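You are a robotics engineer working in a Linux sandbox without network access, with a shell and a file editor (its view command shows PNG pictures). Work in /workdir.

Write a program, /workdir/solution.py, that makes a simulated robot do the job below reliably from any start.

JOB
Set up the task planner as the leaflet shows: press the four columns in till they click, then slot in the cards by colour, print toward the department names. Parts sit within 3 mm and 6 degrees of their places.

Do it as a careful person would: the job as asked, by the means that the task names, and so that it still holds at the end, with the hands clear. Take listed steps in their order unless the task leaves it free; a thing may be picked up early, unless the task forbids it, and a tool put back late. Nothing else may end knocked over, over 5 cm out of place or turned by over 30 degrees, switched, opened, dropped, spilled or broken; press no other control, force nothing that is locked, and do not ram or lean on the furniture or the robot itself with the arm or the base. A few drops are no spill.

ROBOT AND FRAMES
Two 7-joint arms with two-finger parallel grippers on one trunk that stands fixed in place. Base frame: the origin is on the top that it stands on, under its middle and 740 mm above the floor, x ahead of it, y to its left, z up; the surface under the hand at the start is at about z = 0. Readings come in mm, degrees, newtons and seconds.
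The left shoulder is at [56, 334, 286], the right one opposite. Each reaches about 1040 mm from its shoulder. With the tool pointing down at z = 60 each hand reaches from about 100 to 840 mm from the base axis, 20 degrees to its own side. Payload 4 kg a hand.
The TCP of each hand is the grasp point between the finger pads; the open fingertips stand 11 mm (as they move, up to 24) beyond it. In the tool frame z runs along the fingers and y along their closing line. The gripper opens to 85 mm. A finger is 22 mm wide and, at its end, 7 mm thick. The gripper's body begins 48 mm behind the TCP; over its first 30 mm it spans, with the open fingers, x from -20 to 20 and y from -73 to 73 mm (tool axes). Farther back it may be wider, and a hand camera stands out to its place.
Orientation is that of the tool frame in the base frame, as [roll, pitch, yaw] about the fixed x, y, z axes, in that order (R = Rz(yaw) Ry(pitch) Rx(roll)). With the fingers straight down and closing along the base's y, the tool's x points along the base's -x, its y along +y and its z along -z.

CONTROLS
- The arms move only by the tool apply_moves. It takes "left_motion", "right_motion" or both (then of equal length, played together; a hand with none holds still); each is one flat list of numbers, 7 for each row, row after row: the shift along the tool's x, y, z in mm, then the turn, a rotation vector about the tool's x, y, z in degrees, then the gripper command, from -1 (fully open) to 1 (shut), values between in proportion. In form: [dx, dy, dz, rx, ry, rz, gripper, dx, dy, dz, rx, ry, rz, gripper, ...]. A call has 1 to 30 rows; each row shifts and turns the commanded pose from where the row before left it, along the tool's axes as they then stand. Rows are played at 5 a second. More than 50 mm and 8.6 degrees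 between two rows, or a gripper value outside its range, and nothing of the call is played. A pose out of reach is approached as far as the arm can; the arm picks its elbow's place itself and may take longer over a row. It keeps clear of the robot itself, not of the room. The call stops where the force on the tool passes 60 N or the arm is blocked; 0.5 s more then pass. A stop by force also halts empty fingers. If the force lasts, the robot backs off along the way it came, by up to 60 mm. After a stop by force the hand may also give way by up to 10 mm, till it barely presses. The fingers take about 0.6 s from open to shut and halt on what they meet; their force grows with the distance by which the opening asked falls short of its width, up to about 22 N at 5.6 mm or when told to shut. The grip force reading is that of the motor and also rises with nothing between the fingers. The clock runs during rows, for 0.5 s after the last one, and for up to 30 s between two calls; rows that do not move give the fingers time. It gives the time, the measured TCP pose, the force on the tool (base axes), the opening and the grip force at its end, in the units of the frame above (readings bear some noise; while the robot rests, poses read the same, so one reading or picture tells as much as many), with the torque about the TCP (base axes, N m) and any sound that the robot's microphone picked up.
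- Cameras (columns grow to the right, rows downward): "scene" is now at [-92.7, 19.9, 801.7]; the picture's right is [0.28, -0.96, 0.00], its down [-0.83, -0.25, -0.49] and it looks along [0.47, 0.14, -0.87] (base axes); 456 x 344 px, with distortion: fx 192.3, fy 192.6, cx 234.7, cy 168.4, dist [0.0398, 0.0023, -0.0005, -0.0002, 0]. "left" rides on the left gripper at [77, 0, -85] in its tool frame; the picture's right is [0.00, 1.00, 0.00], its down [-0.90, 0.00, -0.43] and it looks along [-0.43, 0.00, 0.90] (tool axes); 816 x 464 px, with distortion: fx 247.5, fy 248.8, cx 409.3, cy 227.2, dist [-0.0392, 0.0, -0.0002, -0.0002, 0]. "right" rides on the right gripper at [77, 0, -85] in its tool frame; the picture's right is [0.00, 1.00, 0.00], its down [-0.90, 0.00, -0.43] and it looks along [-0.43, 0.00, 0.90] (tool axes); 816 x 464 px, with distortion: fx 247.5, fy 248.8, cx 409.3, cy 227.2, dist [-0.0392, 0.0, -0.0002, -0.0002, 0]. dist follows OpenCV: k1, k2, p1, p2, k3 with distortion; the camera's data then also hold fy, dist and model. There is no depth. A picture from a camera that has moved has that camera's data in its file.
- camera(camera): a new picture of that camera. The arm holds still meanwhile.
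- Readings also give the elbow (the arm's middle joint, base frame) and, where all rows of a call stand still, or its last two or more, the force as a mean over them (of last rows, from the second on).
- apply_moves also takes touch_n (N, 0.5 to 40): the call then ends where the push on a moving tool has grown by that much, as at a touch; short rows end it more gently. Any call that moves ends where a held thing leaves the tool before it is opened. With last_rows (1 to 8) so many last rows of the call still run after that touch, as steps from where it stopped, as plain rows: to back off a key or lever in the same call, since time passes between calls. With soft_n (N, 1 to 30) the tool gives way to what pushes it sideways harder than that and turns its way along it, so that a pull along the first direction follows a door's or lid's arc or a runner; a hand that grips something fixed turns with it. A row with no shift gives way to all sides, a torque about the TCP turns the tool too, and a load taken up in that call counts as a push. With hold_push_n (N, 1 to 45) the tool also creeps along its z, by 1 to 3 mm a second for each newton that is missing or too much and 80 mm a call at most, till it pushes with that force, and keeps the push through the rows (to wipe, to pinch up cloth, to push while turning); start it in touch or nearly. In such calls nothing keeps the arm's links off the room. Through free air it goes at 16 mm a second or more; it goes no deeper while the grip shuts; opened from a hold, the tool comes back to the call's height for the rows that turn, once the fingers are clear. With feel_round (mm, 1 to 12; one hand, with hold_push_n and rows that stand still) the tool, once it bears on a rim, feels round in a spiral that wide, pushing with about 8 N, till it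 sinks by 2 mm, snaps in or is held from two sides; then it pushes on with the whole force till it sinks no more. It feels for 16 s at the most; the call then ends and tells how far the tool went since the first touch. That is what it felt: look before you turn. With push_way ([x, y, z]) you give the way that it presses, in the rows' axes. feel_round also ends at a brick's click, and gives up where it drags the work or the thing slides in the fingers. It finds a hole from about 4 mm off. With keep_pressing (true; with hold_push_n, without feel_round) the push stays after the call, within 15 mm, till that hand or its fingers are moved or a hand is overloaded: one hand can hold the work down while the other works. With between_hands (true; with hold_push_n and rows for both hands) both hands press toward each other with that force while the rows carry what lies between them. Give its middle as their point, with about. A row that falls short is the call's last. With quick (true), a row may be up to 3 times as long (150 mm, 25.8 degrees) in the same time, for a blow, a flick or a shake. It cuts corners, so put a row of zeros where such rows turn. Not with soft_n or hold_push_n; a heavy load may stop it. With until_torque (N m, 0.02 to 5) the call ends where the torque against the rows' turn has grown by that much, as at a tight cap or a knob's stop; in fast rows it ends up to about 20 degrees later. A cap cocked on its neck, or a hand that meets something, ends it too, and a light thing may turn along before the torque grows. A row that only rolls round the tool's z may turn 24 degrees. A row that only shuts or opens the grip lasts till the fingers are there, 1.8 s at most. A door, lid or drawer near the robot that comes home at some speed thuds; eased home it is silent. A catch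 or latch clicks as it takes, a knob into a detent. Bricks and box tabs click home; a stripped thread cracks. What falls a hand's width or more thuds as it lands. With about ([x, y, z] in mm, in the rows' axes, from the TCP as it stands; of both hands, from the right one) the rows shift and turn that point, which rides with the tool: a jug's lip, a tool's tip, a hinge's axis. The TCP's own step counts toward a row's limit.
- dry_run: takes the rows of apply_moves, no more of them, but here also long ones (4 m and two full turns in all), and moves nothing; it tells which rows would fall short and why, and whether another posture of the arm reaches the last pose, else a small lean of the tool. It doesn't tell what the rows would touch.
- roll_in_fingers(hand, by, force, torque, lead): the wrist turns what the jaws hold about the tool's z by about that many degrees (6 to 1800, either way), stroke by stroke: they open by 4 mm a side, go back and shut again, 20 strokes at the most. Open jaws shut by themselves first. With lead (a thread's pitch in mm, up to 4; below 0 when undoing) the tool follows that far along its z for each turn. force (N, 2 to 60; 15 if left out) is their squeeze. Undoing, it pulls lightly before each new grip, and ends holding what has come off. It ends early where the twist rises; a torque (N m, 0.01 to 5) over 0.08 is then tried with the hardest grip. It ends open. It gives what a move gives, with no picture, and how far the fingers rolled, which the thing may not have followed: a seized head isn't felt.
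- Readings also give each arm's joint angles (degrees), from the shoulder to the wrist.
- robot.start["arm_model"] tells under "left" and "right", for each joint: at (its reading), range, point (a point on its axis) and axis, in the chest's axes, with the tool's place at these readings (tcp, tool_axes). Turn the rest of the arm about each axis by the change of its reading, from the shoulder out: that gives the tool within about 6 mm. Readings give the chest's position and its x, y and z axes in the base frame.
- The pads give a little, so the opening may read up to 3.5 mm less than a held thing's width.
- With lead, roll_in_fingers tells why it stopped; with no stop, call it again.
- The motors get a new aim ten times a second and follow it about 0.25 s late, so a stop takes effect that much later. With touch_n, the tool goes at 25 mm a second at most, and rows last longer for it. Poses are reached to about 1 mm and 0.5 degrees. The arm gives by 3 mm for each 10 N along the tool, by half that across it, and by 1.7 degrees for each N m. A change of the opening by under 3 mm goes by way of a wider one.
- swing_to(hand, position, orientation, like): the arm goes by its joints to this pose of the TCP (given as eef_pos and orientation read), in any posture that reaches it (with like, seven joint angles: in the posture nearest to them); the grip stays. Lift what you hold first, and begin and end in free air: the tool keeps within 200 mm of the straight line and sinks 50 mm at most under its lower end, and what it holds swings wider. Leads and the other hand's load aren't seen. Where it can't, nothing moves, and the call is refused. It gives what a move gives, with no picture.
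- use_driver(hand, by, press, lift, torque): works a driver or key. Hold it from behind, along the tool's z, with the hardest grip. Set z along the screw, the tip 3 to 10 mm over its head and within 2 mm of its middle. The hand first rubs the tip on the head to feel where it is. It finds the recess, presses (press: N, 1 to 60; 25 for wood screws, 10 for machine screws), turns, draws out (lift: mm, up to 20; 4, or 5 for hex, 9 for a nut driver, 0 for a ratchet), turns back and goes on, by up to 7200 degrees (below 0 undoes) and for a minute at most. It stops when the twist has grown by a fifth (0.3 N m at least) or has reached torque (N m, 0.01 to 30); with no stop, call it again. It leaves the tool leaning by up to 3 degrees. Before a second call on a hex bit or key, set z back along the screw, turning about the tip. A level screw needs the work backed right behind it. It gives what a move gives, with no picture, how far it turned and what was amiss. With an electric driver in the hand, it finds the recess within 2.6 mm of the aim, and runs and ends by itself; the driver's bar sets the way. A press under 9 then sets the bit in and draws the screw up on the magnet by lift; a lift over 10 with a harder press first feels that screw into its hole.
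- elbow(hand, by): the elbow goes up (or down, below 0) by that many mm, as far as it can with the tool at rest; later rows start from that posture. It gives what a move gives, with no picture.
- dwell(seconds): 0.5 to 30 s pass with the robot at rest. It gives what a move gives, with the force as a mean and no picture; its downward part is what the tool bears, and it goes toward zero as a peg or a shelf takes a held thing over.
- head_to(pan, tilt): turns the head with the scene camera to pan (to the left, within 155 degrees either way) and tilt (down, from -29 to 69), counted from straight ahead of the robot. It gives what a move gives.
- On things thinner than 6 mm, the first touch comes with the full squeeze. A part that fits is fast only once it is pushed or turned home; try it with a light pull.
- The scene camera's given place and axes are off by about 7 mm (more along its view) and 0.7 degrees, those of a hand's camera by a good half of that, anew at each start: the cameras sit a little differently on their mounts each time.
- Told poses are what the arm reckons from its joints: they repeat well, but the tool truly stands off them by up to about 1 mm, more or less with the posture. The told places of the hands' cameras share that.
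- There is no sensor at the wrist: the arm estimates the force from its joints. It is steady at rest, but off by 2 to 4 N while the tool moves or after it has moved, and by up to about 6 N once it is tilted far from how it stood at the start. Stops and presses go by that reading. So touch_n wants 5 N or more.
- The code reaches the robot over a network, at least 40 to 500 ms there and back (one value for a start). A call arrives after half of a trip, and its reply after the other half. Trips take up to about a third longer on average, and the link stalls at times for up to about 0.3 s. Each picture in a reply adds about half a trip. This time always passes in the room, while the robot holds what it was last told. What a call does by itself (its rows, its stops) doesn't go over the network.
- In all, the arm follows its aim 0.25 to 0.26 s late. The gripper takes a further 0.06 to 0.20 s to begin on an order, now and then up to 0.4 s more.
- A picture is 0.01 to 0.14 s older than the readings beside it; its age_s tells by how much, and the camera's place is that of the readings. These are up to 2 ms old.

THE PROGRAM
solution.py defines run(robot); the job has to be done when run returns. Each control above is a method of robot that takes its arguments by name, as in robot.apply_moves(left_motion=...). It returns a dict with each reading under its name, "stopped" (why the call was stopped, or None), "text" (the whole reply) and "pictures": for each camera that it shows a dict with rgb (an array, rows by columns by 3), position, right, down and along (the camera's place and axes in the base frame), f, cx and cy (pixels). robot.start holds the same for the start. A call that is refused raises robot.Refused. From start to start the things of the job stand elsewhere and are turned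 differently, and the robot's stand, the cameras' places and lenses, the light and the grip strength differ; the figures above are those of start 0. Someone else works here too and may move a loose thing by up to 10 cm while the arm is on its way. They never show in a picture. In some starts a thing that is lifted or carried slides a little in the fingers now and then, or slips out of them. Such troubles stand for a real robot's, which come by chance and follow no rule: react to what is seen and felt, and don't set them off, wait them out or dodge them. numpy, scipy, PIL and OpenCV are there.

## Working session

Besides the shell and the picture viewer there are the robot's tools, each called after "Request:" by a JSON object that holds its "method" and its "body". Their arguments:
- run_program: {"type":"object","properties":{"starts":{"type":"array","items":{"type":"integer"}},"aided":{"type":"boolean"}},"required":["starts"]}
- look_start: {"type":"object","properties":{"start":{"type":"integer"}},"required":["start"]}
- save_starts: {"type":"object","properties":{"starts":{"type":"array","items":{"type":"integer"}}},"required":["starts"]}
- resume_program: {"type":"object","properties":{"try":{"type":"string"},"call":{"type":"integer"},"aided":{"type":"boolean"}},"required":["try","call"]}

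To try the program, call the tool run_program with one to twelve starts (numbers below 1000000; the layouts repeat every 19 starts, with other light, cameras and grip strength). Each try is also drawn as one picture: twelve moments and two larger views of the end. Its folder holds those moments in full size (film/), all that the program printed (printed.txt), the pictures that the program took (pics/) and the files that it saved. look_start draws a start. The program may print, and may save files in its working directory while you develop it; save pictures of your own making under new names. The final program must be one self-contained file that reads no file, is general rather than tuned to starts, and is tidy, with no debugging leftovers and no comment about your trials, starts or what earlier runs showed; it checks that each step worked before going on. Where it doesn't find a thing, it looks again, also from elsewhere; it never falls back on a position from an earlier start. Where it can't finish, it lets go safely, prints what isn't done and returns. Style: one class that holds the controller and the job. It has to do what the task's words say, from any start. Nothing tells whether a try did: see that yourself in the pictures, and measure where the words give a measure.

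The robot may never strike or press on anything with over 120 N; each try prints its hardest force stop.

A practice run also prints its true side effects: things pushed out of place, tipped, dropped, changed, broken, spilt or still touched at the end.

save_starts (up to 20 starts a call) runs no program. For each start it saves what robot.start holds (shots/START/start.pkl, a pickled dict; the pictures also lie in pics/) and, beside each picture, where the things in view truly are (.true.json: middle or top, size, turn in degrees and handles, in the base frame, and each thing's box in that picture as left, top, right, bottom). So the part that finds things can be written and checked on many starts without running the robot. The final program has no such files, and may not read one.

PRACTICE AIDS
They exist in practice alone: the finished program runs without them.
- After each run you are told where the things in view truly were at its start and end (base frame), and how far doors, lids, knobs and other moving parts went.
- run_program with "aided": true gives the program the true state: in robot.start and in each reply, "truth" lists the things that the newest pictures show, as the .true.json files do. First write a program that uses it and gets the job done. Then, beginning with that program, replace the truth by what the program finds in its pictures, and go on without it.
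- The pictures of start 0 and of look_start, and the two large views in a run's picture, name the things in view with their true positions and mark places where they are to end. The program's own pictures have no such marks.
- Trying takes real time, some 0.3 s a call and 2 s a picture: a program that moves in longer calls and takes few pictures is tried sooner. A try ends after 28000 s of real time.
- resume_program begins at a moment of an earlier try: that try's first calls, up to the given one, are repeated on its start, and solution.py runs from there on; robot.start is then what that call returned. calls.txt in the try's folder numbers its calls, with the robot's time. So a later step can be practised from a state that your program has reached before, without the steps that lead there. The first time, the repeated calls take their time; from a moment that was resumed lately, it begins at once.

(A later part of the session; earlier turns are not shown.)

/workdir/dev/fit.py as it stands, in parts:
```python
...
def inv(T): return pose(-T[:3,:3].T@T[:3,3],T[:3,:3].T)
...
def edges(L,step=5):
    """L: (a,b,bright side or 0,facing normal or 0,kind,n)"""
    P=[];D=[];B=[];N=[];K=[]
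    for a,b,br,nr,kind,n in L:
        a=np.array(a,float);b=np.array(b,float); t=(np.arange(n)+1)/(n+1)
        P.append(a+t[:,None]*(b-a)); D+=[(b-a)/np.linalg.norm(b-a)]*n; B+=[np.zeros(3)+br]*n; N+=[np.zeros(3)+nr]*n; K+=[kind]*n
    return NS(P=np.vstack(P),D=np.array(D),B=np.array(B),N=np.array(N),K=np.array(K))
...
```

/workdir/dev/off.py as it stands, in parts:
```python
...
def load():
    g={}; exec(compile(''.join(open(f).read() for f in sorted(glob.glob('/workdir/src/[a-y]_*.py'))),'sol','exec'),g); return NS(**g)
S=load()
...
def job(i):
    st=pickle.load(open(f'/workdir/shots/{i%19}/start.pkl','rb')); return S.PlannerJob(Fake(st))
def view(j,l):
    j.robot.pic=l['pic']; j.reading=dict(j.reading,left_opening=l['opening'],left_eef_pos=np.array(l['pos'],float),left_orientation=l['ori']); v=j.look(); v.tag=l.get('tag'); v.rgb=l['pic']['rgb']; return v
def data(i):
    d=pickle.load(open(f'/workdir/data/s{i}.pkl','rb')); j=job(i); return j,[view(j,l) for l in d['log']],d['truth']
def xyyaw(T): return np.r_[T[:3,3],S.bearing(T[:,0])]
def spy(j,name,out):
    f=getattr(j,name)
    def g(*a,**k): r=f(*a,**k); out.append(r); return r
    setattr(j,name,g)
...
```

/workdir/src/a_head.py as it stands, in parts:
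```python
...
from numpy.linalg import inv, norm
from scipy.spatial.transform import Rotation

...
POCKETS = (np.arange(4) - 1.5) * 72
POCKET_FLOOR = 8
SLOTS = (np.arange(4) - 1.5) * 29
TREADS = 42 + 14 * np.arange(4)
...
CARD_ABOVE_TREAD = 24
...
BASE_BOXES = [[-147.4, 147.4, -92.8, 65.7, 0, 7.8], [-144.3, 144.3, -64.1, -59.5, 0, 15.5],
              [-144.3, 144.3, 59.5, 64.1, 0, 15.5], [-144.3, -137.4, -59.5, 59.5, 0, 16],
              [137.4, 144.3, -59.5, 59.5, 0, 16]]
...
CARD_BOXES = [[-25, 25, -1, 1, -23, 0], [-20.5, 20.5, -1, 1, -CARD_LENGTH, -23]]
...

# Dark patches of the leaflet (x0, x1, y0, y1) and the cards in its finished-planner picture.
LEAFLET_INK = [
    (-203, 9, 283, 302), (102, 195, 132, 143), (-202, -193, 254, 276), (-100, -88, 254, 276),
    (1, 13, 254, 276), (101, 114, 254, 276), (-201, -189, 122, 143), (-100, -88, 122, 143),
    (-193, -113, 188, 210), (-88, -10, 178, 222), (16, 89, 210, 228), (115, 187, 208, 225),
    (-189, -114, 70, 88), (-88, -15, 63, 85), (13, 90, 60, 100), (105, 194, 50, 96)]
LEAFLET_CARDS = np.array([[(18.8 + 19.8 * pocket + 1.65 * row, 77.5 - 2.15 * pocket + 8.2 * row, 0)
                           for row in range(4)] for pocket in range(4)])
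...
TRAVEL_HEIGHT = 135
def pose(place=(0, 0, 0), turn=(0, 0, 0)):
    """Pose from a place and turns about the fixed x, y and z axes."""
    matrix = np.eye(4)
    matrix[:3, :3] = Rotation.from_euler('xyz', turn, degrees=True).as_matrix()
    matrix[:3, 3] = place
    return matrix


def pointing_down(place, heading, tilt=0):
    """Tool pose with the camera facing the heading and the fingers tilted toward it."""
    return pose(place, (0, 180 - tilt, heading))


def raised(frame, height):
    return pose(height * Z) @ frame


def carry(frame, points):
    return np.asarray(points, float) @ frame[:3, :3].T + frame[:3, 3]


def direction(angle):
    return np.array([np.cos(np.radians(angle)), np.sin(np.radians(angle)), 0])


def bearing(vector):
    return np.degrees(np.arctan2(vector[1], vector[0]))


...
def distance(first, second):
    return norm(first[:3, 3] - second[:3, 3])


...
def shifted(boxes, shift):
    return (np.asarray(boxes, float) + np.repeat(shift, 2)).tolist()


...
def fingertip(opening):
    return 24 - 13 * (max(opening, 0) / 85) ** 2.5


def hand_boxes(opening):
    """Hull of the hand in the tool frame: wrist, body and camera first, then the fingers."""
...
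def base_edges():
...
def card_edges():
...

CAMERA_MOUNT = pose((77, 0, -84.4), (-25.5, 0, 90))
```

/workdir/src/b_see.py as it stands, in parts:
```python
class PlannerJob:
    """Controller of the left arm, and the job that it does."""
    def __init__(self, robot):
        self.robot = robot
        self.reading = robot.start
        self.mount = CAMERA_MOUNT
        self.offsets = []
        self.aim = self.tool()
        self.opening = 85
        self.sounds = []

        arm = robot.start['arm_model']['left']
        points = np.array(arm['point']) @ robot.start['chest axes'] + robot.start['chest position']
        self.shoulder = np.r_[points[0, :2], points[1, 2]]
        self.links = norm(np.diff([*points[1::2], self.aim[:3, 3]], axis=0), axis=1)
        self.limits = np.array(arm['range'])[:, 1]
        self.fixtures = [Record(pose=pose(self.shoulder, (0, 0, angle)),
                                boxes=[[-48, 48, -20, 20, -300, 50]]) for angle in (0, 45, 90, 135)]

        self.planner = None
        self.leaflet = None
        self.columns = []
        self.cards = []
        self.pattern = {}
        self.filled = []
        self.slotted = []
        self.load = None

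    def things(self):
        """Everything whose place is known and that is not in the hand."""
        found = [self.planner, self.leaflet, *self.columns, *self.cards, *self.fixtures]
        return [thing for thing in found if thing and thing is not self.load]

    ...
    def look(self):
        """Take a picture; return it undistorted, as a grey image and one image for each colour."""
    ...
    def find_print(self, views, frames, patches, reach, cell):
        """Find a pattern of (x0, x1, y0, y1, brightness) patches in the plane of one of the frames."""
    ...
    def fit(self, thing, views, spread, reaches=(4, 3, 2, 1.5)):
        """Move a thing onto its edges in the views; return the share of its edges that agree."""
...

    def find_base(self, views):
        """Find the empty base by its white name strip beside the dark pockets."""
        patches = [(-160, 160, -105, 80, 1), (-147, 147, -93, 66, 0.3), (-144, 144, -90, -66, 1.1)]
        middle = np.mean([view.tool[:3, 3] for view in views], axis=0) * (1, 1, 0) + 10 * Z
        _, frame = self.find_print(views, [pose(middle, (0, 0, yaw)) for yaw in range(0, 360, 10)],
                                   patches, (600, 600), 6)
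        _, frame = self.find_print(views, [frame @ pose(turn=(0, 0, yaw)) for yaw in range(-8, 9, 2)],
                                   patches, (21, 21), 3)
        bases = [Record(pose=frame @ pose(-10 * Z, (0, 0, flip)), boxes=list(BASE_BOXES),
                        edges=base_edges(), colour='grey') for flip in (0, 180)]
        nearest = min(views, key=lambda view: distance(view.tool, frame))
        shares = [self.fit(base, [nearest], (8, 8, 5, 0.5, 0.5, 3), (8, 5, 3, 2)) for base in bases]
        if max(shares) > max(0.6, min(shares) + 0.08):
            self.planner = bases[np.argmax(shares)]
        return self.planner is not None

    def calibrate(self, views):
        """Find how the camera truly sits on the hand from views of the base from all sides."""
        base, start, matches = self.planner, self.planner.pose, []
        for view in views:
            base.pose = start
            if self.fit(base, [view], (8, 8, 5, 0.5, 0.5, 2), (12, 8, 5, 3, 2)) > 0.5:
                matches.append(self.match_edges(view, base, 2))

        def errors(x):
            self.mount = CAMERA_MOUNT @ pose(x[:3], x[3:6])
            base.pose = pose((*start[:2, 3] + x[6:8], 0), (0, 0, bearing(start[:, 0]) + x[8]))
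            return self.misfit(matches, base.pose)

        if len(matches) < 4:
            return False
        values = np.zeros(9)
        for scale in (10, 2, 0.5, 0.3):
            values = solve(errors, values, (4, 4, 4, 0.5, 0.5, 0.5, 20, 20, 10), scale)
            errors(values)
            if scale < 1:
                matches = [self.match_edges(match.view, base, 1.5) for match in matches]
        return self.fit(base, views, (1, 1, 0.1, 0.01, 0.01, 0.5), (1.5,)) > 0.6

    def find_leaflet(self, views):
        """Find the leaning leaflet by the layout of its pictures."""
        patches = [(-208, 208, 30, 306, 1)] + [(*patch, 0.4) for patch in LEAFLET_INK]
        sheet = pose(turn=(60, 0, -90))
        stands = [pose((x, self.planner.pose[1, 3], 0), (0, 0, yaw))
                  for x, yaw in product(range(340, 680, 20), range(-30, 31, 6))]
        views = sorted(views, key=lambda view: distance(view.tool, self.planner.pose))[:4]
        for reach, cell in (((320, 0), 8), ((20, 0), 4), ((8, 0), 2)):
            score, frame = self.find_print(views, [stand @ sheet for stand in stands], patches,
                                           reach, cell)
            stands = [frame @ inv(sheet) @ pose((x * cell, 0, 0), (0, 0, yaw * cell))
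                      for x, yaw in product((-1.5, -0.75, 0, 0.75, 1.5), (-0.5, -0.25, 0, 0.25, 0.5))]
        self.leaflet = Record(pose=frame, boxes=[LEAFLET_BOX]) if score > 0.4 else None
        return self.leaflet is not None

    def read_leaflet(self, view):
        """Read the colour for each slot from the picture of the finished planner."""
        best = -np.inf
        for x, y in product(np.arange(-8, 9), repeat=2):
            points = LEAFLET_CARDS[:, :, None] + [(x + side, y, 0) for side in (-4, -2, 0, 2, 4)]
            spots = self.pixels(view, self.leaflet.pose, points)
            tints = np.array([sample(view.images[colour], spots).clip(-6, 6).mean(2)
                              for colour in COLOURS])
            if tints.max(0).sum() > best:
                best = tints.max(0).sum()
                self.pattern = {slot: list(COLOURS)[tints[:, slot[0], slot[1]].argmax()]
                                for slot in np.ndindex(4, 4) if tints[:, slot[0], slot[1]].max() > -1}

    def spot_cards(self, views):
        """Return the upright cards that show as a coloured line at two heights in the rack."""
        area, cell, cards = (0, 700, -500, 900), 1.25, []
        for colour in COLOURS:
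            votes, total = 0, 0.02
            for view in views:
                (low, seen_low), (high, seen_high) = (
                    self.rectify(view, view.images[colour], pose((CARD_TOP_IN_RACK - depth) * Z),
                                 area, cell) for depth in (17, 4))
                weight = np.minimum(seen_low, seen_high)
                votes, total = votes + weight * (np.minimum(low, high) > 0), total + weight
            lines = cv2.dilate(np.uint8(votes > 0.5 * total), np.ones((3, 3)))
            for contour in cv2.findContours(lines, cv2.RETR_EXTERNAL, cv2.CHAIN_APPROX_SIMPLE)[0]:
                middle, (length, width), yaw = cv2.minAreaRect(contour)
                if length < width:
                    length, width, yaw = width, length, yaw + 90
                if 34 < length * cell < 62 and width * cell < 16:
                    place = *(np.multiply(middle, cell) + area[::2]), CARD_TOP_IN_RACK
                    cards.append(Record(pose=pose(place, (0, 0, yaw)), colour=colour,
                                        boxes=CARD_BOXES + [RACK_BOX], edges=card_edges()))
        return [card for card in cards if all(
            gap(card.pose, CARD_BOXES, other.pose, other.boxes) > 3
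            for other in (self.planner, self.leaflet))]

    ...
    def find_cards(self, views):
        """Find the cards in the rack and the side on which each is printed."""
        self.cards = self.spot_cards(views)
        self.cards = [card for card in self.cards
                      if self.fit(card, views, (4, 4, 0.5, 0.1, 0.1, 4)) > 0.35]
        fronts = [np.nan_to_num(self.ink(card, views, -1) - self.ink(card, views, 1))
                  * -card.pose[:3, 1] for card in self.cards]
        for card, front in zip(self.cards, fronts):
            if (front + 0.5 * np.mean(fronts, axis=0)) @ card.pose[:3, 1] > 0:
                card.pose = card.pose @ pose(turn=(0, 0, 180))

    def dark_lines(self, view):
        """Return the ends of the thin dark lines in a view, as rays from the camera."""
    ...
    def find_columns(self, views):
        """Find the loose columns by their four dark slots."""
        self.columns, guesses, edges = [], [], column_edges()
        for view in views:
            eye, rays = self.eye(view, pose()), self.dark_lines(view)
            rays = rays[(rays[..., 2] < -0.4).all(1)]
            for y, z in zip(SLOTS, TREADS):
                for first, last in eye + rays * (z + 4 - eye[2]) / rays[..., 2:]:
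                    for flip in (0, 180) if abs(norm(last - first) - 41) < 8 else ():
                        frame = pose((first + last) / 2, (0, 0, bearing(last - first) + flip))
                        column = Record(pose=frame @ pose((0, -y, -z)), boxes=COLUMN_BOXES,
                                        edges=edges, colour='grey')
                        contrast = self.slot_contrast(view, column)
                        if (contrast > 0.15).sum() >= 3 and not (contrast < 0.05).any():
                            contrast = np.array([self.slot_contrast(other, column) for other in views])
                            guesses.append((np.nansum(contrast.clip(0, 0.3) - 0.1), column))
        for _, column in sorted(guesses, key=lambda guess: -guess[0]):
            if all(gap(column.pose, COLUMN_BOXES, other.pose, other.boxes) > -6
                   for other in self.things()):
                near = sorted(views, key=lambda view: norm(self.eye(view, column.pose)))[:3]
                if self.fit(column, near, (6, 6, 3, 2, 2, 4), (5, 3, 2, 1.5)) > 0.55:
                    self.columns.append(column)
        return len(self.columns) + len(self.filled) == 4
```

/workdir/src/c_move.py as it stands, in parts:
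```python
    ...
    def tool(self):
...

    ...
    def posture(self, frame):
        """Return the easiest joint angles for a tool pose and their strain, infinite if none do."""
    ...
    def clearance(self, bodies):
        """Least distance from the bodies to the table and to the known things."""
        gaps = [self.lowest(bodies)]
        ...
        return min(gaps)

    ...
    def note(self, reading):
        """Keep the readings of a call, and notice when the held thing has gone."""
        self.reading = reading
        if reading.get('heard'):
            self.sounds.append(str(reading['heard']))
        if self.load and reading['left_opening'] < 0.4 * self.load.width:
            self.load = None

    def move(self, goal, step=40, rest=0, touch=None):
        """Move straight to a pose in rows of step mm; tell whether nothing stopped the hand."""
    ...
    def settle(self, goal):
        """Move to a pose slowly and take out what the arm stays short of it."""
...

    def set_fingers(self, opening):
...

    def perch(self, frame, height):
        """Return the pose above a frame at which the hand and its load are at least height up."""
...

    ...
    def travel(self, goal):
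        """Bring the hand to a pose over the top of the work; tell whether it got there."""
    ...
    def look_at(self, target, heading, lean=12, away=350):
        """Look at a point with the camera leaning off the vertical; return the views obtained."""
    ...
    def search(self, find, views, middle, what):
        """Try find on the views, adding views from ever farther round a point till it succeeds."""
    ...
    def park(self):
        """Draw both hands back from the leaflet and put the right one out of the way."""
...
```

```bash
cd /workdir && python3 - <<'E'
s=open('src/b_see.py').read()
a=s.index("    def find_base(self, views):"); b=s.index("    def calibrate(self, views):")
s=s[:a]+'''    def find_base(self, views):
        """Find the base by its name strip: anywhere at first, later near its last place."""
        if self.filled:
            frame, reach, turns = raised(self.planner.pose, 10), 150, range(-45, 46, 3)
        else:
            middle = np.mean([view.tool[:3, 3] for view in views], axis=0) * (1, 1, 0) + 10 * Z
            _, frame = self.find_print(views, [pose(middle, (0, 0, yaw)) for yaw in range(0, 360, 10)],
                                       BASE_PRINT, (600, 600), 6)
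            reach, turns = 21, [*range(-8, 9, 2), *range(172, 189, 2)]
        score, frame = self.find_print(views, [frame @ pose(turn=(0, 0, yaw)) for yaw in turns],
                                       NAME_PRINT, (reach, reach), 3)
        if score < 0.55:
            return False
        self.planner = self.planner or Record(boxes=list(BASE_BOXES), edges=base_edges(), colour='grey')
        self.planner.pose = raised(frame, -10)
        nearest = min(views, key=lambda view: distance(view.tool, frame))
        return self.fit(self.planner, [nearest], (8, 8, 2, 0.2, 0.2, 3), (8, 5, 3, 2)) > 0.6

'''+s[b:]
s=s.replace('''        patches = [(-208, 208, 30, 306, 1)] + [(*patch, 0.4) for patch in LEAFLET_INK]
''','').replace('''[stand @ sheet for stand in stands], patches,
                                           reach, cell)''','''[stand @ sheet for stand in stands],
                                           LEAFLET_PRINT, reach, cell)''')
open('src/b_see.py','w').write(s)
s=open('src/a_head.py').read()
a=s.index("# Dark patches"); b=s.index("LEAFLET_CARDS")
s=s[:a]+'''# What the flat things look like, as patches (x0, x1, y0, y1, brightness) painted in turn.
BASE_PRINT = [(-160, 160, -105, 80, 1), (-147, 147, -93, 66, 0.3), (-144, 144, -90, -66, 1.1)]
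NAME_PRINT = [(-159, 159, -103, -60, 1), (-147, 147, -93, -50, 0.3), (-144, 144, -90, -66, 1.1),
              *((*span, -84, -72, 0.65) for span in ((-116, -100), (-50, -22), (9, 63), (81, 135)))]
LEAFLET_PRINT = [(-208, 208, 30, 306, 1), *((*patch, 0.4) for patch in (
    (-203, 9, 283, 302), (102, 195, 132, 143), (-202, -193, 254, 276), (-100, -88, 254, 276),
    (1, 13, 254, 276), (101, 114, 254, 276), (-201, -189, 122, 143), (-100, -88, 122, 143),
    (-193, -113, 188, 210), (-88, -10, 178, 222), (16, 89, 210, 228), (115, 187, 208, 225),
    (-189, -114, 70, 88), (-88, -15, 63, 85), (13, 90, 60, 100), (105, 194, 50, 96)))]

# Where the leaflet's picture of the finished planner shows the card of each pocket and row.
'''+s[b:]
open('src/a_head.py','w').write(s)
E
python3 t20.py | grep -v "^  " | cut -c1-200
cat > t21.py <<'E'
import sys; sys.path.insert(0,'dev')
from off import *
for i in map(int,sys.argv[1:]) if sys.argv[1:] else range(19):
    j,V,tr=data(i); sv=[v for v in V if v.tag=='survey']; j.mount,j.planner,j.leaflet=pickle.load(open(f'data/state{i}.pkl','rb')); t=time.time()
    q=[]; spy(j,'fit',q); j.find_cards(sv); t1=time.time(); E=[]; bad=[]
    for c in j.cards:
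        k=min((t for t in tr if 'card' in t['name']),key=lambda t:np.hypot(*(c.pose[:2,3]-t['centre'][:2])))
        e=xyyaw(np.linalg.inv(S.pose(k['centre'],(0,0,k['yaw'])))@c.pose)
        if np.hypot(*e[:2])>6 or c.colour not in k['name']: bad.append((c.colour,xyyaw(c.pose).round()))
        else: E.append(e)
    E=np.array(E); print(i,len(q),len(E),bad,'flipped',(abs(E[:,3])>90).sum(),E[:,:3].mean(0),E[:,:3].std(0),((E[:,3]+90)%180-90).std().round(1),np.sort(q)[:3],round(t1-t,1))
    del q[:]; ok=j.find_columns(sv); print('    ',ok,np.array(q),[xyyaw(c.pose).round().astype(int).tolist() for c in j.columns],round(time.time()-t1,1))
    pickle.dump((j.mount,j.planner,j.leaflet,j.columns,j.cards),open(f'data/state2_{i}.pkl','wb'))
E
python3 t21.py
```

```text
0 True [0.92 0.92 0.73 1.   0.94 1.   1.   0.93] [ 0.16  0.39 -0.   -0.24] mount [ 0.13 -0.02  0.05] print [0.89 0.7  0.57 0.6  0.59] [494.   156.35   0.     0.  ] [2.5 0.9 0.4 0.8]
1 True [1.   1.   0.76 1.   1.   1.   1.   0.97] [ 0.88  0.76 -0.    0.57] mount [ 0.19 -0.06  0.06] print [0.9  0.83 0.6  0.61 0.59] [506.   118.74  -0.     0.  ] [2.4 0.9 0.4 0.7]
2 True [0.86 0.86 0.98 1.   0.96 1.   1.   0.95] [-0.92 -0.74  0.   -0.52] mount [0.07 0.07 0.02] print [0.9  0.68 0.58 0.6  0.59] [497.21 100.34  -0.     2.  ] [2.3 0.9 0.4 0.7]
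3 True [1.   1.   0.96 1.   1.   1.   1.   0.98] [ 1.4   0.69 -0.    0.42] mount [ 0.1  -0.04  0.05] print [0.88 0.79 0.52 0.63 0.61] [412.07 127.6   -0.    -2.  ] [2.3 0.8 0.4 0.7]
4 True [0.73 0.75 0.67 0.88 0.81 0.66 0.9  0.8 ] [ 1.59  0.43 -0.01 -0.5 ] mount [ 0.14 -0.15  0.01] print [0.84 0.71 0.66 0.63 0.62] [463.71 452.09   0.     6.  ] [2.5 1.  0.4 0.8]
5 True [1.   1.   0.99 1.   0.79 0.74 1.   0.99] [-0.87 -1.31 -0.   -0.38] mount [ 0.03 -0.03  0.06] print [0.84 0.74 0.59 0.61 0.59] [454.  171.6   0.    1. ] [2.2 0.9 0.4 0.8]
6 True [0.98 0.92 1.   0.98 1.   0.99 1.   0.96] [-0.51  0.5  -0.    0.45] mount [ 0.13 -0.12  0.07] print [0.91 0.74 0.53 0.59 0.59] [511.   123.73   0.     0.  ] [2.1 0.5 0.2 0.5]
7 True [0.94 0.92 0.79 1.   0.94 1.   0.99 0.93] [ 0.69 -0.8   0.    0.16] mount [0.1  0.03 0.01] print [0.83 0.8  0.58 0.59 0.57] [500.21   4.48  -0.    -2.  ] [1.8 0.6 0.2 0.4]
8 True [1.   1.   0.87 1.   1.   1.   1.   0.97] [ 1.3   1.25 -0.   -0.06] mount [ 0.1  -0.12  0.01] print [0.82 0.74 0.57 0.58 0.56] [506.   169.68  -0.     0.  ] [1.8 0.6 0.2 0.4]
9 True [0.99 0.99 0.91 0.98 1.   1.   1.   0.96] [-1.47  1.15 -0.   -0.33] mount [ 0.14 -0.09  0.07] print [0.76 0.73 0.57 0.59 0.58] [477.14  56.91   0.    -2.  ] [1.8 0.6 0.2 0.4]
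10 True [0.98 0.99 1.   0.97 1.   0.99 1.   0.99] [-0.09 -0.02  0.01  0.4 ] mount [ 0.47 -0.07  0.14] print [0.78 0.7  0.61 0.59 0.58] [442.05 194.1   -0.    -5.  ] [1.7 0.6 0.2 0.5]
11 True [0.98 0.97 0.95 1.   0.99 1.   1.   0.97] [-0.67 -0.82  0.    0.44] mount [-0.01  0.07  0.03] print [0.8  0.76 0.53 0.58 0.57] [508.96  30.88  -0.     1.  ] [1.7 0.6 0.2 0.4]
12 True [0.98 0.98 1.   1.   1.   0.99 1.   0.98] [-1.22  0.13  0.   -0.16] mount [ 0.18 -0.05  0.04] print [0.8  0.76 0.52 0.58 0.56] [493.93   4.27   0.    -2.  ] [1.6 0.4 0.2 0.4]
13 True [1.   1.   1.   0.99 1.   0.99 1.   0.98] [-1.46  0.36  0.   -0.14] mount [-0.06  0.53  0.03] print [0.85 0.76 0.61 0.62 0.61] [445.73 312.04  -0.     5.  ] [1.7 0.6 0.2 0.5]
14 True [1.   1.   0.96 0.98 1.   1.   1.   0.99] [ 1.02 -0.66 -0.    0.07] mount [0.13 0.07 0.07] print [0.89 0.79 0.56 0.58 0.56] [500.   131.77   0.     2.  ] [1.8 0.6 0.2 0.4]
15 True [0.99 1.   0.92 1.   0.75 0.74 1.   0.96] [ 0.88 -0.47  0.    0.4 ] mount [0.17 0.   0.09] print [0.75 0.77 0.62 0.62 0.6 ] [446.07 104.99  -0.    -2.  ] [1.8 0.6 0.2 0.5]
16 True [0.92 0.92 0.82 0.99 1.   0.96 0.97 0.92] [-0.6   0.91 -0.    0.48] mount [0.07 0.   0.05] print [0.86 0.68 0.55 0.6  0.6 ] [509.    58.35  -0.     0.  ] [1.7 0.6 0.2 0.5]
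17 True [0.75 0.75 0.98 1.   1.   1.   1.   0.96] [ 1.1  -0.51 -0.    0.15] mount [ 0.08  0.1  -0.02] print [0.88 0.7  0.53 0.59 0.58] [494.21 151.96   0.    -5.  ] [1.8 0.6 0.2 0.4]
18 True [0.98 0.98 0.94 0.98 0.99 1.   1.   0.95] [ 0.81  0.24 -0.   -0.03] mount [ 0.11 -0.04  0.01] print [0.91 0.77 0.61 0.61 0.59] [492.47  55.59   0.    -4.  ] [1.8 0.5 0.2 0.4]
0 15 5 [] flipped 5 [ 1.74  0.16 28.99] [0.89 0.61 0.01] 0.5 [0. 0. 0.] 1.1
     False [0.98 0.92 0.92 0.95 0.73 0.49 0.49 0.5  0.54 0.48 0.48 0.48 0.49 0.47 0.53 0.55] [[206, 388, 7, -97], [229, 513, 6, 143], [378, 353, 7, -97], [452, 446, 6, 123], [280, -221, 7, 85], [306, -163, 7, -95]] 1.0
1 14 5 [] flipped 5 [ 1.95 -0.46 28.99] [1.31 0.2  0.01] 0.4 [0. 0. 0.] 1.1
     False [0.82 0.8  0.82 0.89 0.5  0.47 0.45 0.44 0.43 0.49 0.52 0.45 0.51 0.51 0.59 0.49 0.45] [[289, 392, 9, -111], [211, 542, 3, 153], [420, 355, 6, -92], [468, 481, 6, -20], [280, -233, 7, 81]] 1.1Traceback (most recent call last):
  File "/workdir/t21.py", line 11, in <module>
    E=np.array(E); print(i,len(q),len(E),bad,'flipped',(abs(E[:,3])>90).sum(),E[:,:3].mean(0),E[:,:3].std(0),((E[:,3]+90)%180-90).std().round(1),np.sort(q)[:3],round(t1-t,1))
                                                            ~^^^^^
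IndexError: too many indices for array: array is 1-dimensional, but 2 were indexed
```

```bash
cd /workdir && python3 - <<'E'
s=open('src/b_see.py').read()
s=s.replace("boxes=CARD_BOXES + [RACK_BOX], edges=card_edges()))","boxes=CARD_BOXES, edges=card_edges()))")
s=s.replace("        self.cards = []\n        self.pattern","        self.cards = []\n        self.rack = []\n        self.pattern")
s=s.replace("*self.cards, *self.fixtures]","*self.cards, *self.rack, *self.fixtures]")
s=s.replace("""        self.cards = self.spot_cards(views)
""","""        self.cards, self.rack = self.spot_cards(views), []
""")
s=s.replace("""                card.pose = card.pose @ pose(turn=(0, 0, 180))
""","""                card.pose = card.pose @ pose(turn=(0, 0, 180))
            self.rack.append(Record(pose=card.pose, boxes=[RACK_BOX]))
""")
s=s.replace("(5, 3, 2, 1.5)) > 0.55","(5, 3, 2, 1.5)) > 0.65")
open('src/b_see.py','w').write(s)
E
sed -i 's/E=np.array(E);/E=np.array(E).reshape(-1,4);/; s/j.columns,j.cards)/j.columns,j.cards,j.rack)/' t21.py; python3 t21.py
```

```text
0 15 15 [] flipped 15 [ 0.38  0.93 29.  ] [0.69 0.79 0.02] 1.0 [0.4  0.58 0.58] 1.2
     True [0.98 0.92 0.92 0.95] [[206, 388, 7, -97], [229, 513, 6, 143], [378, 353, 7, -97], [452, 446, 6, 123]] 0.7
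1 14 14 [] flipped 14 [ 0.98 -0.24 29.  ] [0.63 0.76 0.02] 0.4 [0.52 0.62 0.63] 1.1
     True [0.82 0.8  0.82 0.89] [[289, 392, 9, -111], [211, 542, 3, 153], [420, 355, 6, -92], [468, 481, 6, -20]] 0.6
2 15 15 [] flipped 15 [-0.24  0.9  29.  ] [0.8  0.67 0.02] 0.9 [0.44 0.67 0.71] 1.2
     True [0.96 0.94 0.7  0.93] [[156, 441, 4, -99], [403, 382, 6, -90], [204, 343, 5, 83], [396, 520, 6, -169]] 0.6
3 15 14 [] flipped 14 [ 1.05  1.48 28.99] [0.81 0.78 0.02] 0.9 [0.32 0.61 0.64] 1.2
     True [0.94 0.94 0.98 0.95] [[361, 570, 3, 69], [373, 408, 6, -90], [213, 568, 4, 127], [227, 371, 6, 91]] 0.8
4 16 15 [] flipped 15 [ 0.63 -0.27 29.01] [1.25 0.74 0.02] 1.2 [0.31 0.47 0.48] 1.4
     True [0.91 0.91 0.96 0.94] [[276, 759, 6, -89], [420, 760, 6, -89], [256, 873, 7, 61], [486, 868, 5, -170]] 0.9
5 14 14 [] flipped 14 [-1.5  -0.6  28.99] [0.92 0.53 0.04] 1.2 [0.61 0.61 0.65] 1.2
     True [0.97 0.97 0.99 0.93] [[372, 410, 5, -90], [371, 503, 6, -90], [165, 487, 6, 132], [176, 324, 4, -176]] 0.7
6 15 15 [] flipped 15 [-0.5  -0.42 29.  ] [0.83 0.91 0.03] 1.3 [0.52 0.6  0.6 ] 1.2
     True [0.91 0.91 0.79 0.94] [[267, 361, 6, -85], [257, 516, 3, 117], [412, 374, 5, -85], [421, 561, 3, 138]] 0.7
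7 15 14 [('red', array([641., 770.,  65.,  18.]))] flipped 14 [ 0.42  1.26 29.  ] [0.86 0.52 0.02] 1.4 [0.52 0.61 0.62] 1.2
     True [0.97 0.48 0.97 0.95 0.88] [[280, 392, 6, -91], [425, 388, 6, -91], [323, 514, 6, -156], [519, 518, 4, 165]] 0.8
8 15 15 [] flipped 15 [-0.55 -1.07 29.  ] [0.84 0.69 0.02] 1.0 [0.5  0.63 0.64] 1.3
     True [0.96 0.98 0.97 0.89] [[212, 380, 6, 108], [410, 407, 6, -118], [235, 501, 7, 103], [393, 545, 4, -167]] 0.7
9 15 15 [] flipped 15 [ 1.11 -1.13 29.  ] [0.74 0.72 0.02] 1.3 [0.57 0.63 0.65] 1.4
     True [0.98 0.98 0.96 0.98] [[209, 365, 6, -102], [292, 501, 6, 71], [424, 366, 5, -87], [436, 496, 5, -172]] 0.6
10 14 14 [] flipped 14 [ 0.35  1.02 28.99] [1.13 0.7  0.03] 0.9 [0.62 0.67 0.71] 1.5
     False [0.96 0.97 0.98] [[346, 499, 7, 114], [229, 682, 0, 140], [178, 455, 7, -33]] 0.7
11 15 15 [] flipped 15 [-0.67  0.05 28.99] [1.14 0.84 0.02] 0.7 [0.68 0.69 0.69] 1.4
     True [0.97 0.97 0.92 0.96] [[210, 327, 6, -20], [218, 476, 8, 80], [436, 370, 6, -28], [442, 488, 6, -80]] 0.6
12 14 10 [('yellow', array([ 249., -288.,   65.,   90.])), ('green', array([ 382., -288.,   65.,   90.])), ('green', array([ 282., -289.,   65.,   90.])), ('blue', array([ 350., -288.,   65.,   90.]))] flipped 10 [-0.62  0.68 29.  ] [0.84 0.71 0.02] 0.7 [0.49 0.53 0.59] 1.0
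     True [0.96 0.94 0.93 0.93] [[247, 449, 6, -120], [221, 312, 7, -165], [424, 343, 6, -86], [416, 505, 5, 33]] 0.6
13 14 14 [] flipped 14 [-2.02  1.34 29.  ] [0.63 0.56 0.02] 1.3 [0.42 0.44 0.53] 1.4
     True [0.72 0.7  0.8  0.94] [[335, 564, 6, -93], [330, 470, 6, -93], [89, 456, 6, 124], [156, 635, 5, 30]] 0.7
14 14 14 [] flipped 14 [ 1.51 -0.12 29.  ] [1.58 0.64 0.02] 1.0 [0.59 0.59 0.6 ] 1.2
     True [0.98 0.92 0.92 0.72] [[411, 412, 6, -70], [239, 330, 5, 91], [227, 470, 8, 116], [442, 519, 5, 112]] 0.7
15 15 14 [] flipped 14 [ 1.18  0.21 28.99] [0.34 0.68 0.03] 0.6 [0.16 0.64 0.66] 1.3
     False [0.98 0.97 0.94] [[332, 412, 5, -98], [352, 546, 6, -83], [176, 572, 6, 175]] 0.7
16 14 14 [] flipped 14 [-1.05  1.03 29.  ] [1.19 0.65 0.01] 0.8 [0.52 0.57 0.58] 1.2
     True [0.98 0.92 0.97 0.88] [[267, 374, 7, -95], [247, 478, 6, 171], [411, 363, 7, -95], [448, 533, 3, -107]] 0.7
17 14 14 [] flipped 14 [-1.14 -0.28 28.99] [0.86 0.58 0.01] 0.8 [0.44 0.47 0.64] 1.5
     True [0.97 0.97 0.96 0.99] [[221, 481, 6, -24], [415, 434, 6, 64], [232, 345, 6, -98], [375, 324, 5, -98]] 1.0
18 14 14 [] flipped 14 [ 0.34  1.07 29.  ] [0.91 0.76 0.02] 0.8 [0.5  0.58 0.58] 1.2
     True [0.86 0.83 0.75 0.93] [[218, 356, 8, 98], [243, 533, 4, -118], [428, 534, 7, -149], [421, 357, 7, -90]] 0.6
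```

```bash
cd /workdir && python3 - <<'E'
s=open('src/b_see.py').read()
s=s.replace("boxes=CARD_BOXES, edges=card_edges()))","boxes=CARD_BOXES, edges=card_edges(), width=2))")
s=s.replace("""                                        edges=edges, colour='grey')""","""                                        edges=edges, colour='grey', width=56)""")
open('src/b_see.py','w').write(s)
s=open('src/c_move.py').read()
s=s.replace("reading['left_opening'] < 0.4 * self.load.width","reading['left_opening'] < 0.85 * self.load.width - 0.7")
open('src/c_move.py','w').write(s)
s=open('src/a_head.py').read()
s=s.replace("from scipy.spatial","from scipy.optimize import linear_sum_assignment\nfrom scipy.spatial")
s=s.replace("""CAMERA_MOUNT = pose(""",'''def column_grasps():
    """Ways to hold a column across its width, as (awkwardness, tool pose in its frame)."""
    return [(abs(tilt) / 4 + cost + (heading < 0) * 3,
             pointing_down((0, y, z), heading, tilt) @ pose((10 - fingertip(56)) * Z))
            for y, z, cost in ((9, 54, 0), (26, 60, 6), (-12, 42, 9), (42, 68, 12))
            for heading in (90, -90) for tilt in range(-50, 51, 5)]


def card_grasps():
    """Ways to hold a card by the top of its head, with the fingers short of the step behind."""
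    return [(abs(tilt) / 4, pointing_down((9 * abs(direction(tilt)[1]) - 13.5) * Z, heading, tilt)
             @ pose(-fingertip(2) * Z)) for heading in (0, 180) for tilt in range(-50, 51, 5)]


def column_seat(pocket):
    return pose((POCKETS[pocket], 0, POCKET_FLOOR))


def card_seat(pocket, row):
    return column_seat(pocket) @ pose((0, SLOTS[row], TREADS[row] + CARD_ABOVE_TREAD))


CAMERA_MOUNT = pose(''')
open('src/a_head.py','w').write(s)
E
cat > src/d_job.py <<'E'

    # ---------------------------------------------------------------- looking round

    def survey(self):
        """Find the base, calibrate the camera on it, and find the leaflet, cards and columns."""
        views = [view for y in range(700, -200, -170) for view in self.look_at((290, y, 0), 90)]
        self.search(self.find_base, views, np.array([300, 250, 0]), 'base')
        middle = self.planner.pose[:3, 3]
        self.search(self.find_leaflet, views, middle, 'leaflet')
        for _ in range(3):
            close = [view for heading in (90, 180, 270, 0)
                     for view in self.look_at(self.planner.pose[:3, 3], heading, 15, 255)]
            if self.calibrate(close):
                break
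            self.locate_planner()
        else:
            raise RuntimeError('the camera could not be calibrated on the base')
        views += close
        self.search(lambda views: self.find_cards(views) or len(self.cards) > 5, views,
                    middle - 300 * Y, 'cards')
        self.locate_cards()
        self.study_leaflet(views)
        self.search(self.find_columns, views, middle + 330 * Y, 'four columns')

    def study_leaflet(self, views):
        """Read the leaflet, from several places if it doesn't tally with the cards in the rack."""
        for turn, away in ((0, 260), (15, 220), (-15, 300), (0, 340)):
            sheet = self.leaflet.pose
            close = self.look_at(carry(sheet, LEAFLET_CARDS.mean((0, 1))),
                                 bearing(sheet[:, 0]) + 90 + turn, 45, away)
            if close and self.find_leaflet(close + views[:6]):
                self.read_leaflet(close[0])
                if Counter(self.pattern.values()) == Counter(card.colour for card in self.cards):
                    return
        raise RuntimeError('the leaflet and the cards in the rack do not tally')

    def locate_planner(self):
        self.search(self.find_base, [], self.planner.pose[:3, 3], 'base')

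    def locate_columns(self):
        middle = np.mean([column.pose[:3, 3] for column in self.columns], axis=0)
        self.search(self.find_columns, [], middle, 'loose columns')

    def locate_cards(self):
        """Look at the rack from all sides until the cards that are still needed have been found."""
        needed = len(self.pattern) - len(self.slotted) if self.pattern else 15
        views = []
        for turn in (0, 20, -20):
            middle = np.median([card.pose[:3, 3] for card in self.cards or self.rack], axis=0)
            across = bearing((self.cards or self.rack)[0].pose[:, 1]) + turn
            for heading, lean in ((90, 12), (0, 42), (270, 12), (180, 42)):
                views += self.look_at(middle, across + heading, lean, 225)
            self.find_cards(views)
            if len(self.cards) >= needed:
                return

    # ---------------------------------------------------------------- picking and placing

    def effort(self, frame, opening, margin):
        """Strain of coming down to a tool pose; infinite if the hand or the arm can't."""
        strain = max(self.posture(raised(frame, height))[1] for height in (-5, 120))
        if np.isinf(strain):
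            return strain
        hand = hand_boxes(opening)
        room = min(self.clearance([(raised(frame, height), hand)]) for height in (0, 25, 60))
        return strain + max(0, 6 - room) / 2 if room > margin else np.inf

    def plan(self, things, seats, grasps, spare):
        """Share the things out among the seats; return (effort, thing, grasp) for each seat."""
        width = things[0].width
        picks = np.array([[cost + self.effort(thing.pose @ grasp, width + 14, 3)
                           for cost, grasp in grasps] for thing in things])
        places = np.array([[self.effort(self.planner.pose @ seat @ grasp, width + spare, 1)
                            for _, grasp in grasps] for seat in seats])
        efforts = places[:, None] + picks
        plans = [(np.inf, None, None)] * len(seats)
        for seat, thing in zip(*linear_sum_assignment(efforts.min(2).clip(0, 1000) ** 2)):
            best = efforts[seat, thing].argmin()
            plans[seat] = efforts[seat, thing, best], things[thing], grasps[best][1]
        return plans

    def pick(self, thing, grasp):
        """Look at a column or card from close by, grip it and lift it; tell whether it is held."""
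        is_card = thing.colour != 'grey'
        spread = (5, 5, 0.7, 0.3, 0.3, 4) if is_card else (6, 6, 3, 3, 3, 4)
        self.set_fingers(thing.width + 16)
        aside = thing.pose @ pose(40 * is_card * Y) @ grasp
        if np.isinf(self.posture(raised(aside, 90))[1]):
            aside = thing.pose @ pose(-40 * is_card * Y) @ grasp
        if not self.travel(raised(aside, 90)):
            return False
        self.move(self.aim)
        views = [self.look()]
        if self.fit(thing, views, spread, (7, 4, 3, 2)) < 0.45:
            return False
        self.move(raised(thing.pose @ grasp, 32 if is_card else 50), step=15, rest=1)
        views.append(self.look())
        if (self.fit(thing, views[1:], (1, 1, 0.5, 0.3, 0.3, 1), (3, 2)) < 0.45
                or self.fit(thing, views, spread, (2, 1.5)) < 0.45):
            return False
        goal = thing.pose @ grasp
        self.settle(raised(goal, 22 if is_card else 45))
        if not self.move(goal, step=4, touch=8):
            self.move(raised(goal, 60), step=15)
            return False
        self.set_fingers(0)
        if not -0.06 * thing.width - 0.9 < self.reading['left_opening'] - thing.width < 2:
            self.set_fingers(thing.width + 16)
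            self.move(raised(goal, 60), step=15)
            return False
        thing.in_hand, thing.home, self.load = inv(grasp), thing.pose, thing
        self.move(raised(goal, 45), step=8)
        return self.load is not None

    def look_holding(self):
        """Take a picture with something in the hand, and find how a column now sits there."""
        view, load = self.look(), self.load
        load.pose = view.tool @ load.in_hand
        if load.colour == 'grey':
            if self.fit(load, [view], (1, 4, 4, 4, 0.7, 0.7), (7, 4, 3, 2, 1.5)) > 0.6:
                load.in_hand = inv(view.tool) @ load.pose
            load.pose = view.tool @ load.in_hand
        return view

    def over(self, seat, height):
        """Tool pose that holds the load at a height above a seat of the planner."""
        return raised(self.planner.pose @ seat @ inv(self.load.in_hand), height)

    def insert(self, seat, depth):
        """Lower the load into a pocket or slot of a given depth; tell whether it went home."""
        for attempt in range(5):
            if not self.load or not self.travel(self.perch(self.over(seat, 0), TRAVEL_HEIGHT)):
                return False
            self.move(self.aim)
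            if not self.load:
                return False
            if self.fit(self.planner, [self.look_holding()], (6, 6, 1, 0.1, 0.1, 2), (6, 4, 2)) < 0.6:
                self.locate_planner()
                continue
            if not self.move(self.over(seat, depth + 12), step=5, rest=2, touch=10) or not self.load:
                continue
            if self.fit(self.planner, [self.look_holding()], (2, 2, 1, 0.1, 0.1, 1), (3, 2, 1.5)) < 0.6:
                continue
            self.settle(self.over(seat, depth + 7))
            for height, step in ((depth - 6, 1.5), (6, 3), (-8, 1.5)):
                if self.load and height < depth + 7 and self.aim[2, 3] > self.over(seat, height)[2, 3]:
                    if not self.move(self.over(seat, height), step=step, touch=6):
                        break
            if not self.load:
                return False
            short = self.tool()[2, 3] - self.over(seat, 0)[2, 3]
            self.log('short', round(short, 1), self.sounds[-2:])
            if -6 < short < 4:
                return True
            self.move(self.over(seat, depth + 15), step=8)
        return False

    def release(self, spare):
        """Open the fingers just clear of the load and draw them away upward."""
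        width, self.load = self.load.width, None
        self.set_fingers(width + spare)
        self.move(raised(self.aim, 45), step=8)

    def put_back(self):
        """Set the load down where it came from."""
        home = self.load.home @ inv(self.load.in_hand)
        if self.travel(raised(home, 60)) and self.load:
            self.settle(raised(home, 45))
            self.move(raised(home, -10), step=2, touch=6)
        if self.load:
            self.load.pose = self.tool() @ self.load.in_hand
            self.release(8)

    def add_to_planner(self, thing, seat):
        self.planner.boxes += shifted(thing.boxes, seat[:3, 3])
        if thing.colour == 'grey':
            self.planner.edges = np.vstack([self.planner.edges, np.c_[carry(seat, thing.edges[:, :3]),
                                                                      thing.edges[:, 3:]]])
        self.columns = [column for column in self.columns if column is not thing]
        self.cards = [card for card in self.cards if card is not thing]

    # ---------------------------------------------------------------- the job

    def next_column(self):
        """Choose the pocket to fill next, the hardest first, with its column and grasp."""
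        pockets = [pocket for pocket in range(4) if pocket not in self.filled]
        plans = self.plan(self.columns, [column_seat(pocket) for pocket in pockets],
                          column_grasps(), 4)
        options = [(effort + 4 * any(abs(pocket - other) == 1 for other in self.filled),
                    pocket, column, grasp)
                   for pocket, (effort, column, grasp) in zip(pockets, plans) if np.isfinite(effort)]
        if not options:
            raise RuntimeError('no way to grip a column and reach its pocket')
        return max(options, key=lambda option: option[0])[1:]

    def set_columns(self):
        for _ in range(12):
            pocket, column, grasp = self.next_column()
            seat = column_seat(pocket)
            self.log('column', pocket, column.pose, grasp)
            if self.pick(column, grasp) and self.insert(seat, 8):
                self.move(raised(self.aim, -5), step=1, touch=8)
                self.release(4)
                self.add_to_planner(column, seat)
                self.filled.append(pocket)
                if len(self.filled) == 4:
                    return
            else:
                if self.load:
                    self.put_back()
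                self.locate_columns()
        raise RuntimeError('a column would not go in')

    def next_card(self, slot):
        """Choose the card for a slot so that the others of its colour can be placed too."""
        colour = self.pattern[slot]
        slots = [other for other in self.pattern
                 if self.pattern[other] == colour and other not in self.slotted]
        cards = [card for card in self.cards if card.colour == colour]
        if not cards:
            return np.inf, None, None
        return self.plan(cards, [card_seat(*other) for other in slots], card_grasps(),
                         6)[slots.index(slot)]

    def set_card(self, slot):
        seat = card_seat(*slot)
        for _ in range(5):
            effort, card, grasp = self.next_card(slot)
            self.log('card', slot, effort, card and card.pose, grasp)
            if np.isfinite(effort) and self.pick(card, grasp) and self.insert(seat, 34):
                self.release(6)
                self.add_to_planner(card, seat)
                self.slotted.append(slot)
                return
            if self.load:
                self.put_back()
            self.locate_cards()

    def work(self):
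        self.park()
        self.survey()
        self.set_columns()
        for slot in sorted(self.pattern, key=lambda slot: (-slot[1], slot[0])):
            self.set_card(slot)

    def run(self):
        try:
            self.work()
        except (RuntimeError, self.robot.Refused) as trouble:
            print('Stopped:', trouble)
        if self.load:
            self.put_back()
        self.move(self.perch(self.aim, 220), step=25)
        print(f'{len(self.filled)} of 4 columns and {len(self.slotted)} of {len(self.pattern)} cards')


def run(robot):
    PlannerJob(robot).run()
E
cat > t22.py <<'E'
import sys; sys.path.insert(0,'dev')
from off import *
def gd(g):
    z=g[:3,2]; h=S.bearing(g[:,1])-90; return f"h{(round(h)+90)%360-90} t{np.degrees(np.arcsin(z@S.direction(h))):.0f}"
for i in map(int,sys.argv[1:]) if sys.argv[1:] else range(19):
    j=job(i); j.mount,j.planner,j.leaflet,j.columns,j.cards,j.rack=pickle.load(open(f'data/state2_{i}.pkl','rb')); t=time.time()
    tr=pickle.load(open(f'data/s{i}.pkl','rb'))['truth']
    j.cards=[NS(pose=S.pose((*c['centre'][:2],65),(0,0,c['yaw'])),colour=c['name'].split()[0],boxes=S.CARD_BOXES,width=2) for c in tr if 'card' in c['name']]
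    j.rack=[NS(pose=c.pose,boxes=[S.RACK_BOX]) for c in j.cards]
    j.pattern={(p,3-r):dict(r='red',y='yellow',b='blue',g='green')[c] for r,row in enumerate('rybg rrgy ybgg b-yr'.split()) for p,c in enumerate(row) if c!='-'}
    out=[]
    while j.columns:
        q=[]; f=j.plan; spy(j,'plan',q)
        try: p,c,g=j.next_column()
        except RuntimeError as e: out.append('FAIL %s'%[xyyaw(c.pose).round() for c in j.columns]); break
        finally: del j.plan
        e=[x[0] for x in q[0] if x[1] is c][0]
        out.append(f"p{p} r{np.hypot(*(c.pose[:2,3]-j.shoulder[:2])):.0f} {gd(g)} y{(g@[0,0,9.4,1])[1]:.0f} e{e:.0f}"); j.add_to_planner(c,S.column_seat(p)); j.filled.append(p)
    print(i,' | '.join(out),round(time.time()-t)); out=[]; t=time.time(); j.columns=[]
    for p in range(4):
        if p not in j.filled: j.planner.boxes+=S.shifted(S.COLUMN_BOXES,S.column_seat(p)[:3,3])
    for slot in sorted(j.pattern,key=lambda s:(-s[1],s[0])):
        e,c,g=j.next_card(slot)
        if np.isinf(e): out.append(f'FAIL{slot}'); continue
        out.append(f"{gd(g)} e{e:.0f}"); j.add_to_planner(c,S.card_seat(*slot)); j.slotted.append(slot)
    print('    ','|'.join(out),round(time.time()-t))
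E
python3 t21.py >/dev/null; python3 t22.py
```

```text
Still running in the background as job /tmp/bash_jobs.1000/1a7110e76288 (pid 2770).
```

```bash
cat /tmp/bash_jobs.1000/1a7110e76288/stdout /tmp/bash_jobs.1000/1a7110e76288/stderr; top -bn1 | head -12
```

```text
top - 21:10:25 up  1:26,  0 users,  load average: 1.04, 0.98, 0.69
Tasks: 75 total, 2 running, 73 sleep, 0 d-sleep, 0 stopped, 0 zombie
%Cpu(s): 51.3 us,  0.0 sy,  0.0 ni, 48.7 id,  0.0 wa,  0.0 hi,  0.0 si,  0.0 st 
MiB Mem :   3987.2 total,   3518.6 free,    392.5 used,    294.9 buff/cache     
MiB Swap:      0.0 total,      0.0 free,      0.0 used.   3594.7 avail Mem 

  PID USER      PR  NI    VIRT    RES    SHR S  %CPU  %MEM     TIME+ COMMAND
 2780 agent     20   0  497164  97372  50632 R  98.9   2.4   8:27.37 python3.13
  564 root      20   0       0      0      0 I   4.9   0.0   0:14.12 kdamond.0
    1 root      10 -10   65424  13072  10020 S   0.0   0.3   0:19.68 process_a+
    2 root      20   0       0      0      0 S   0.0   0.0   0:00.00 kthreadd
    3 root      20   0       0      0      0 S   0.0   0.0   0:00.00 pool_work+
```

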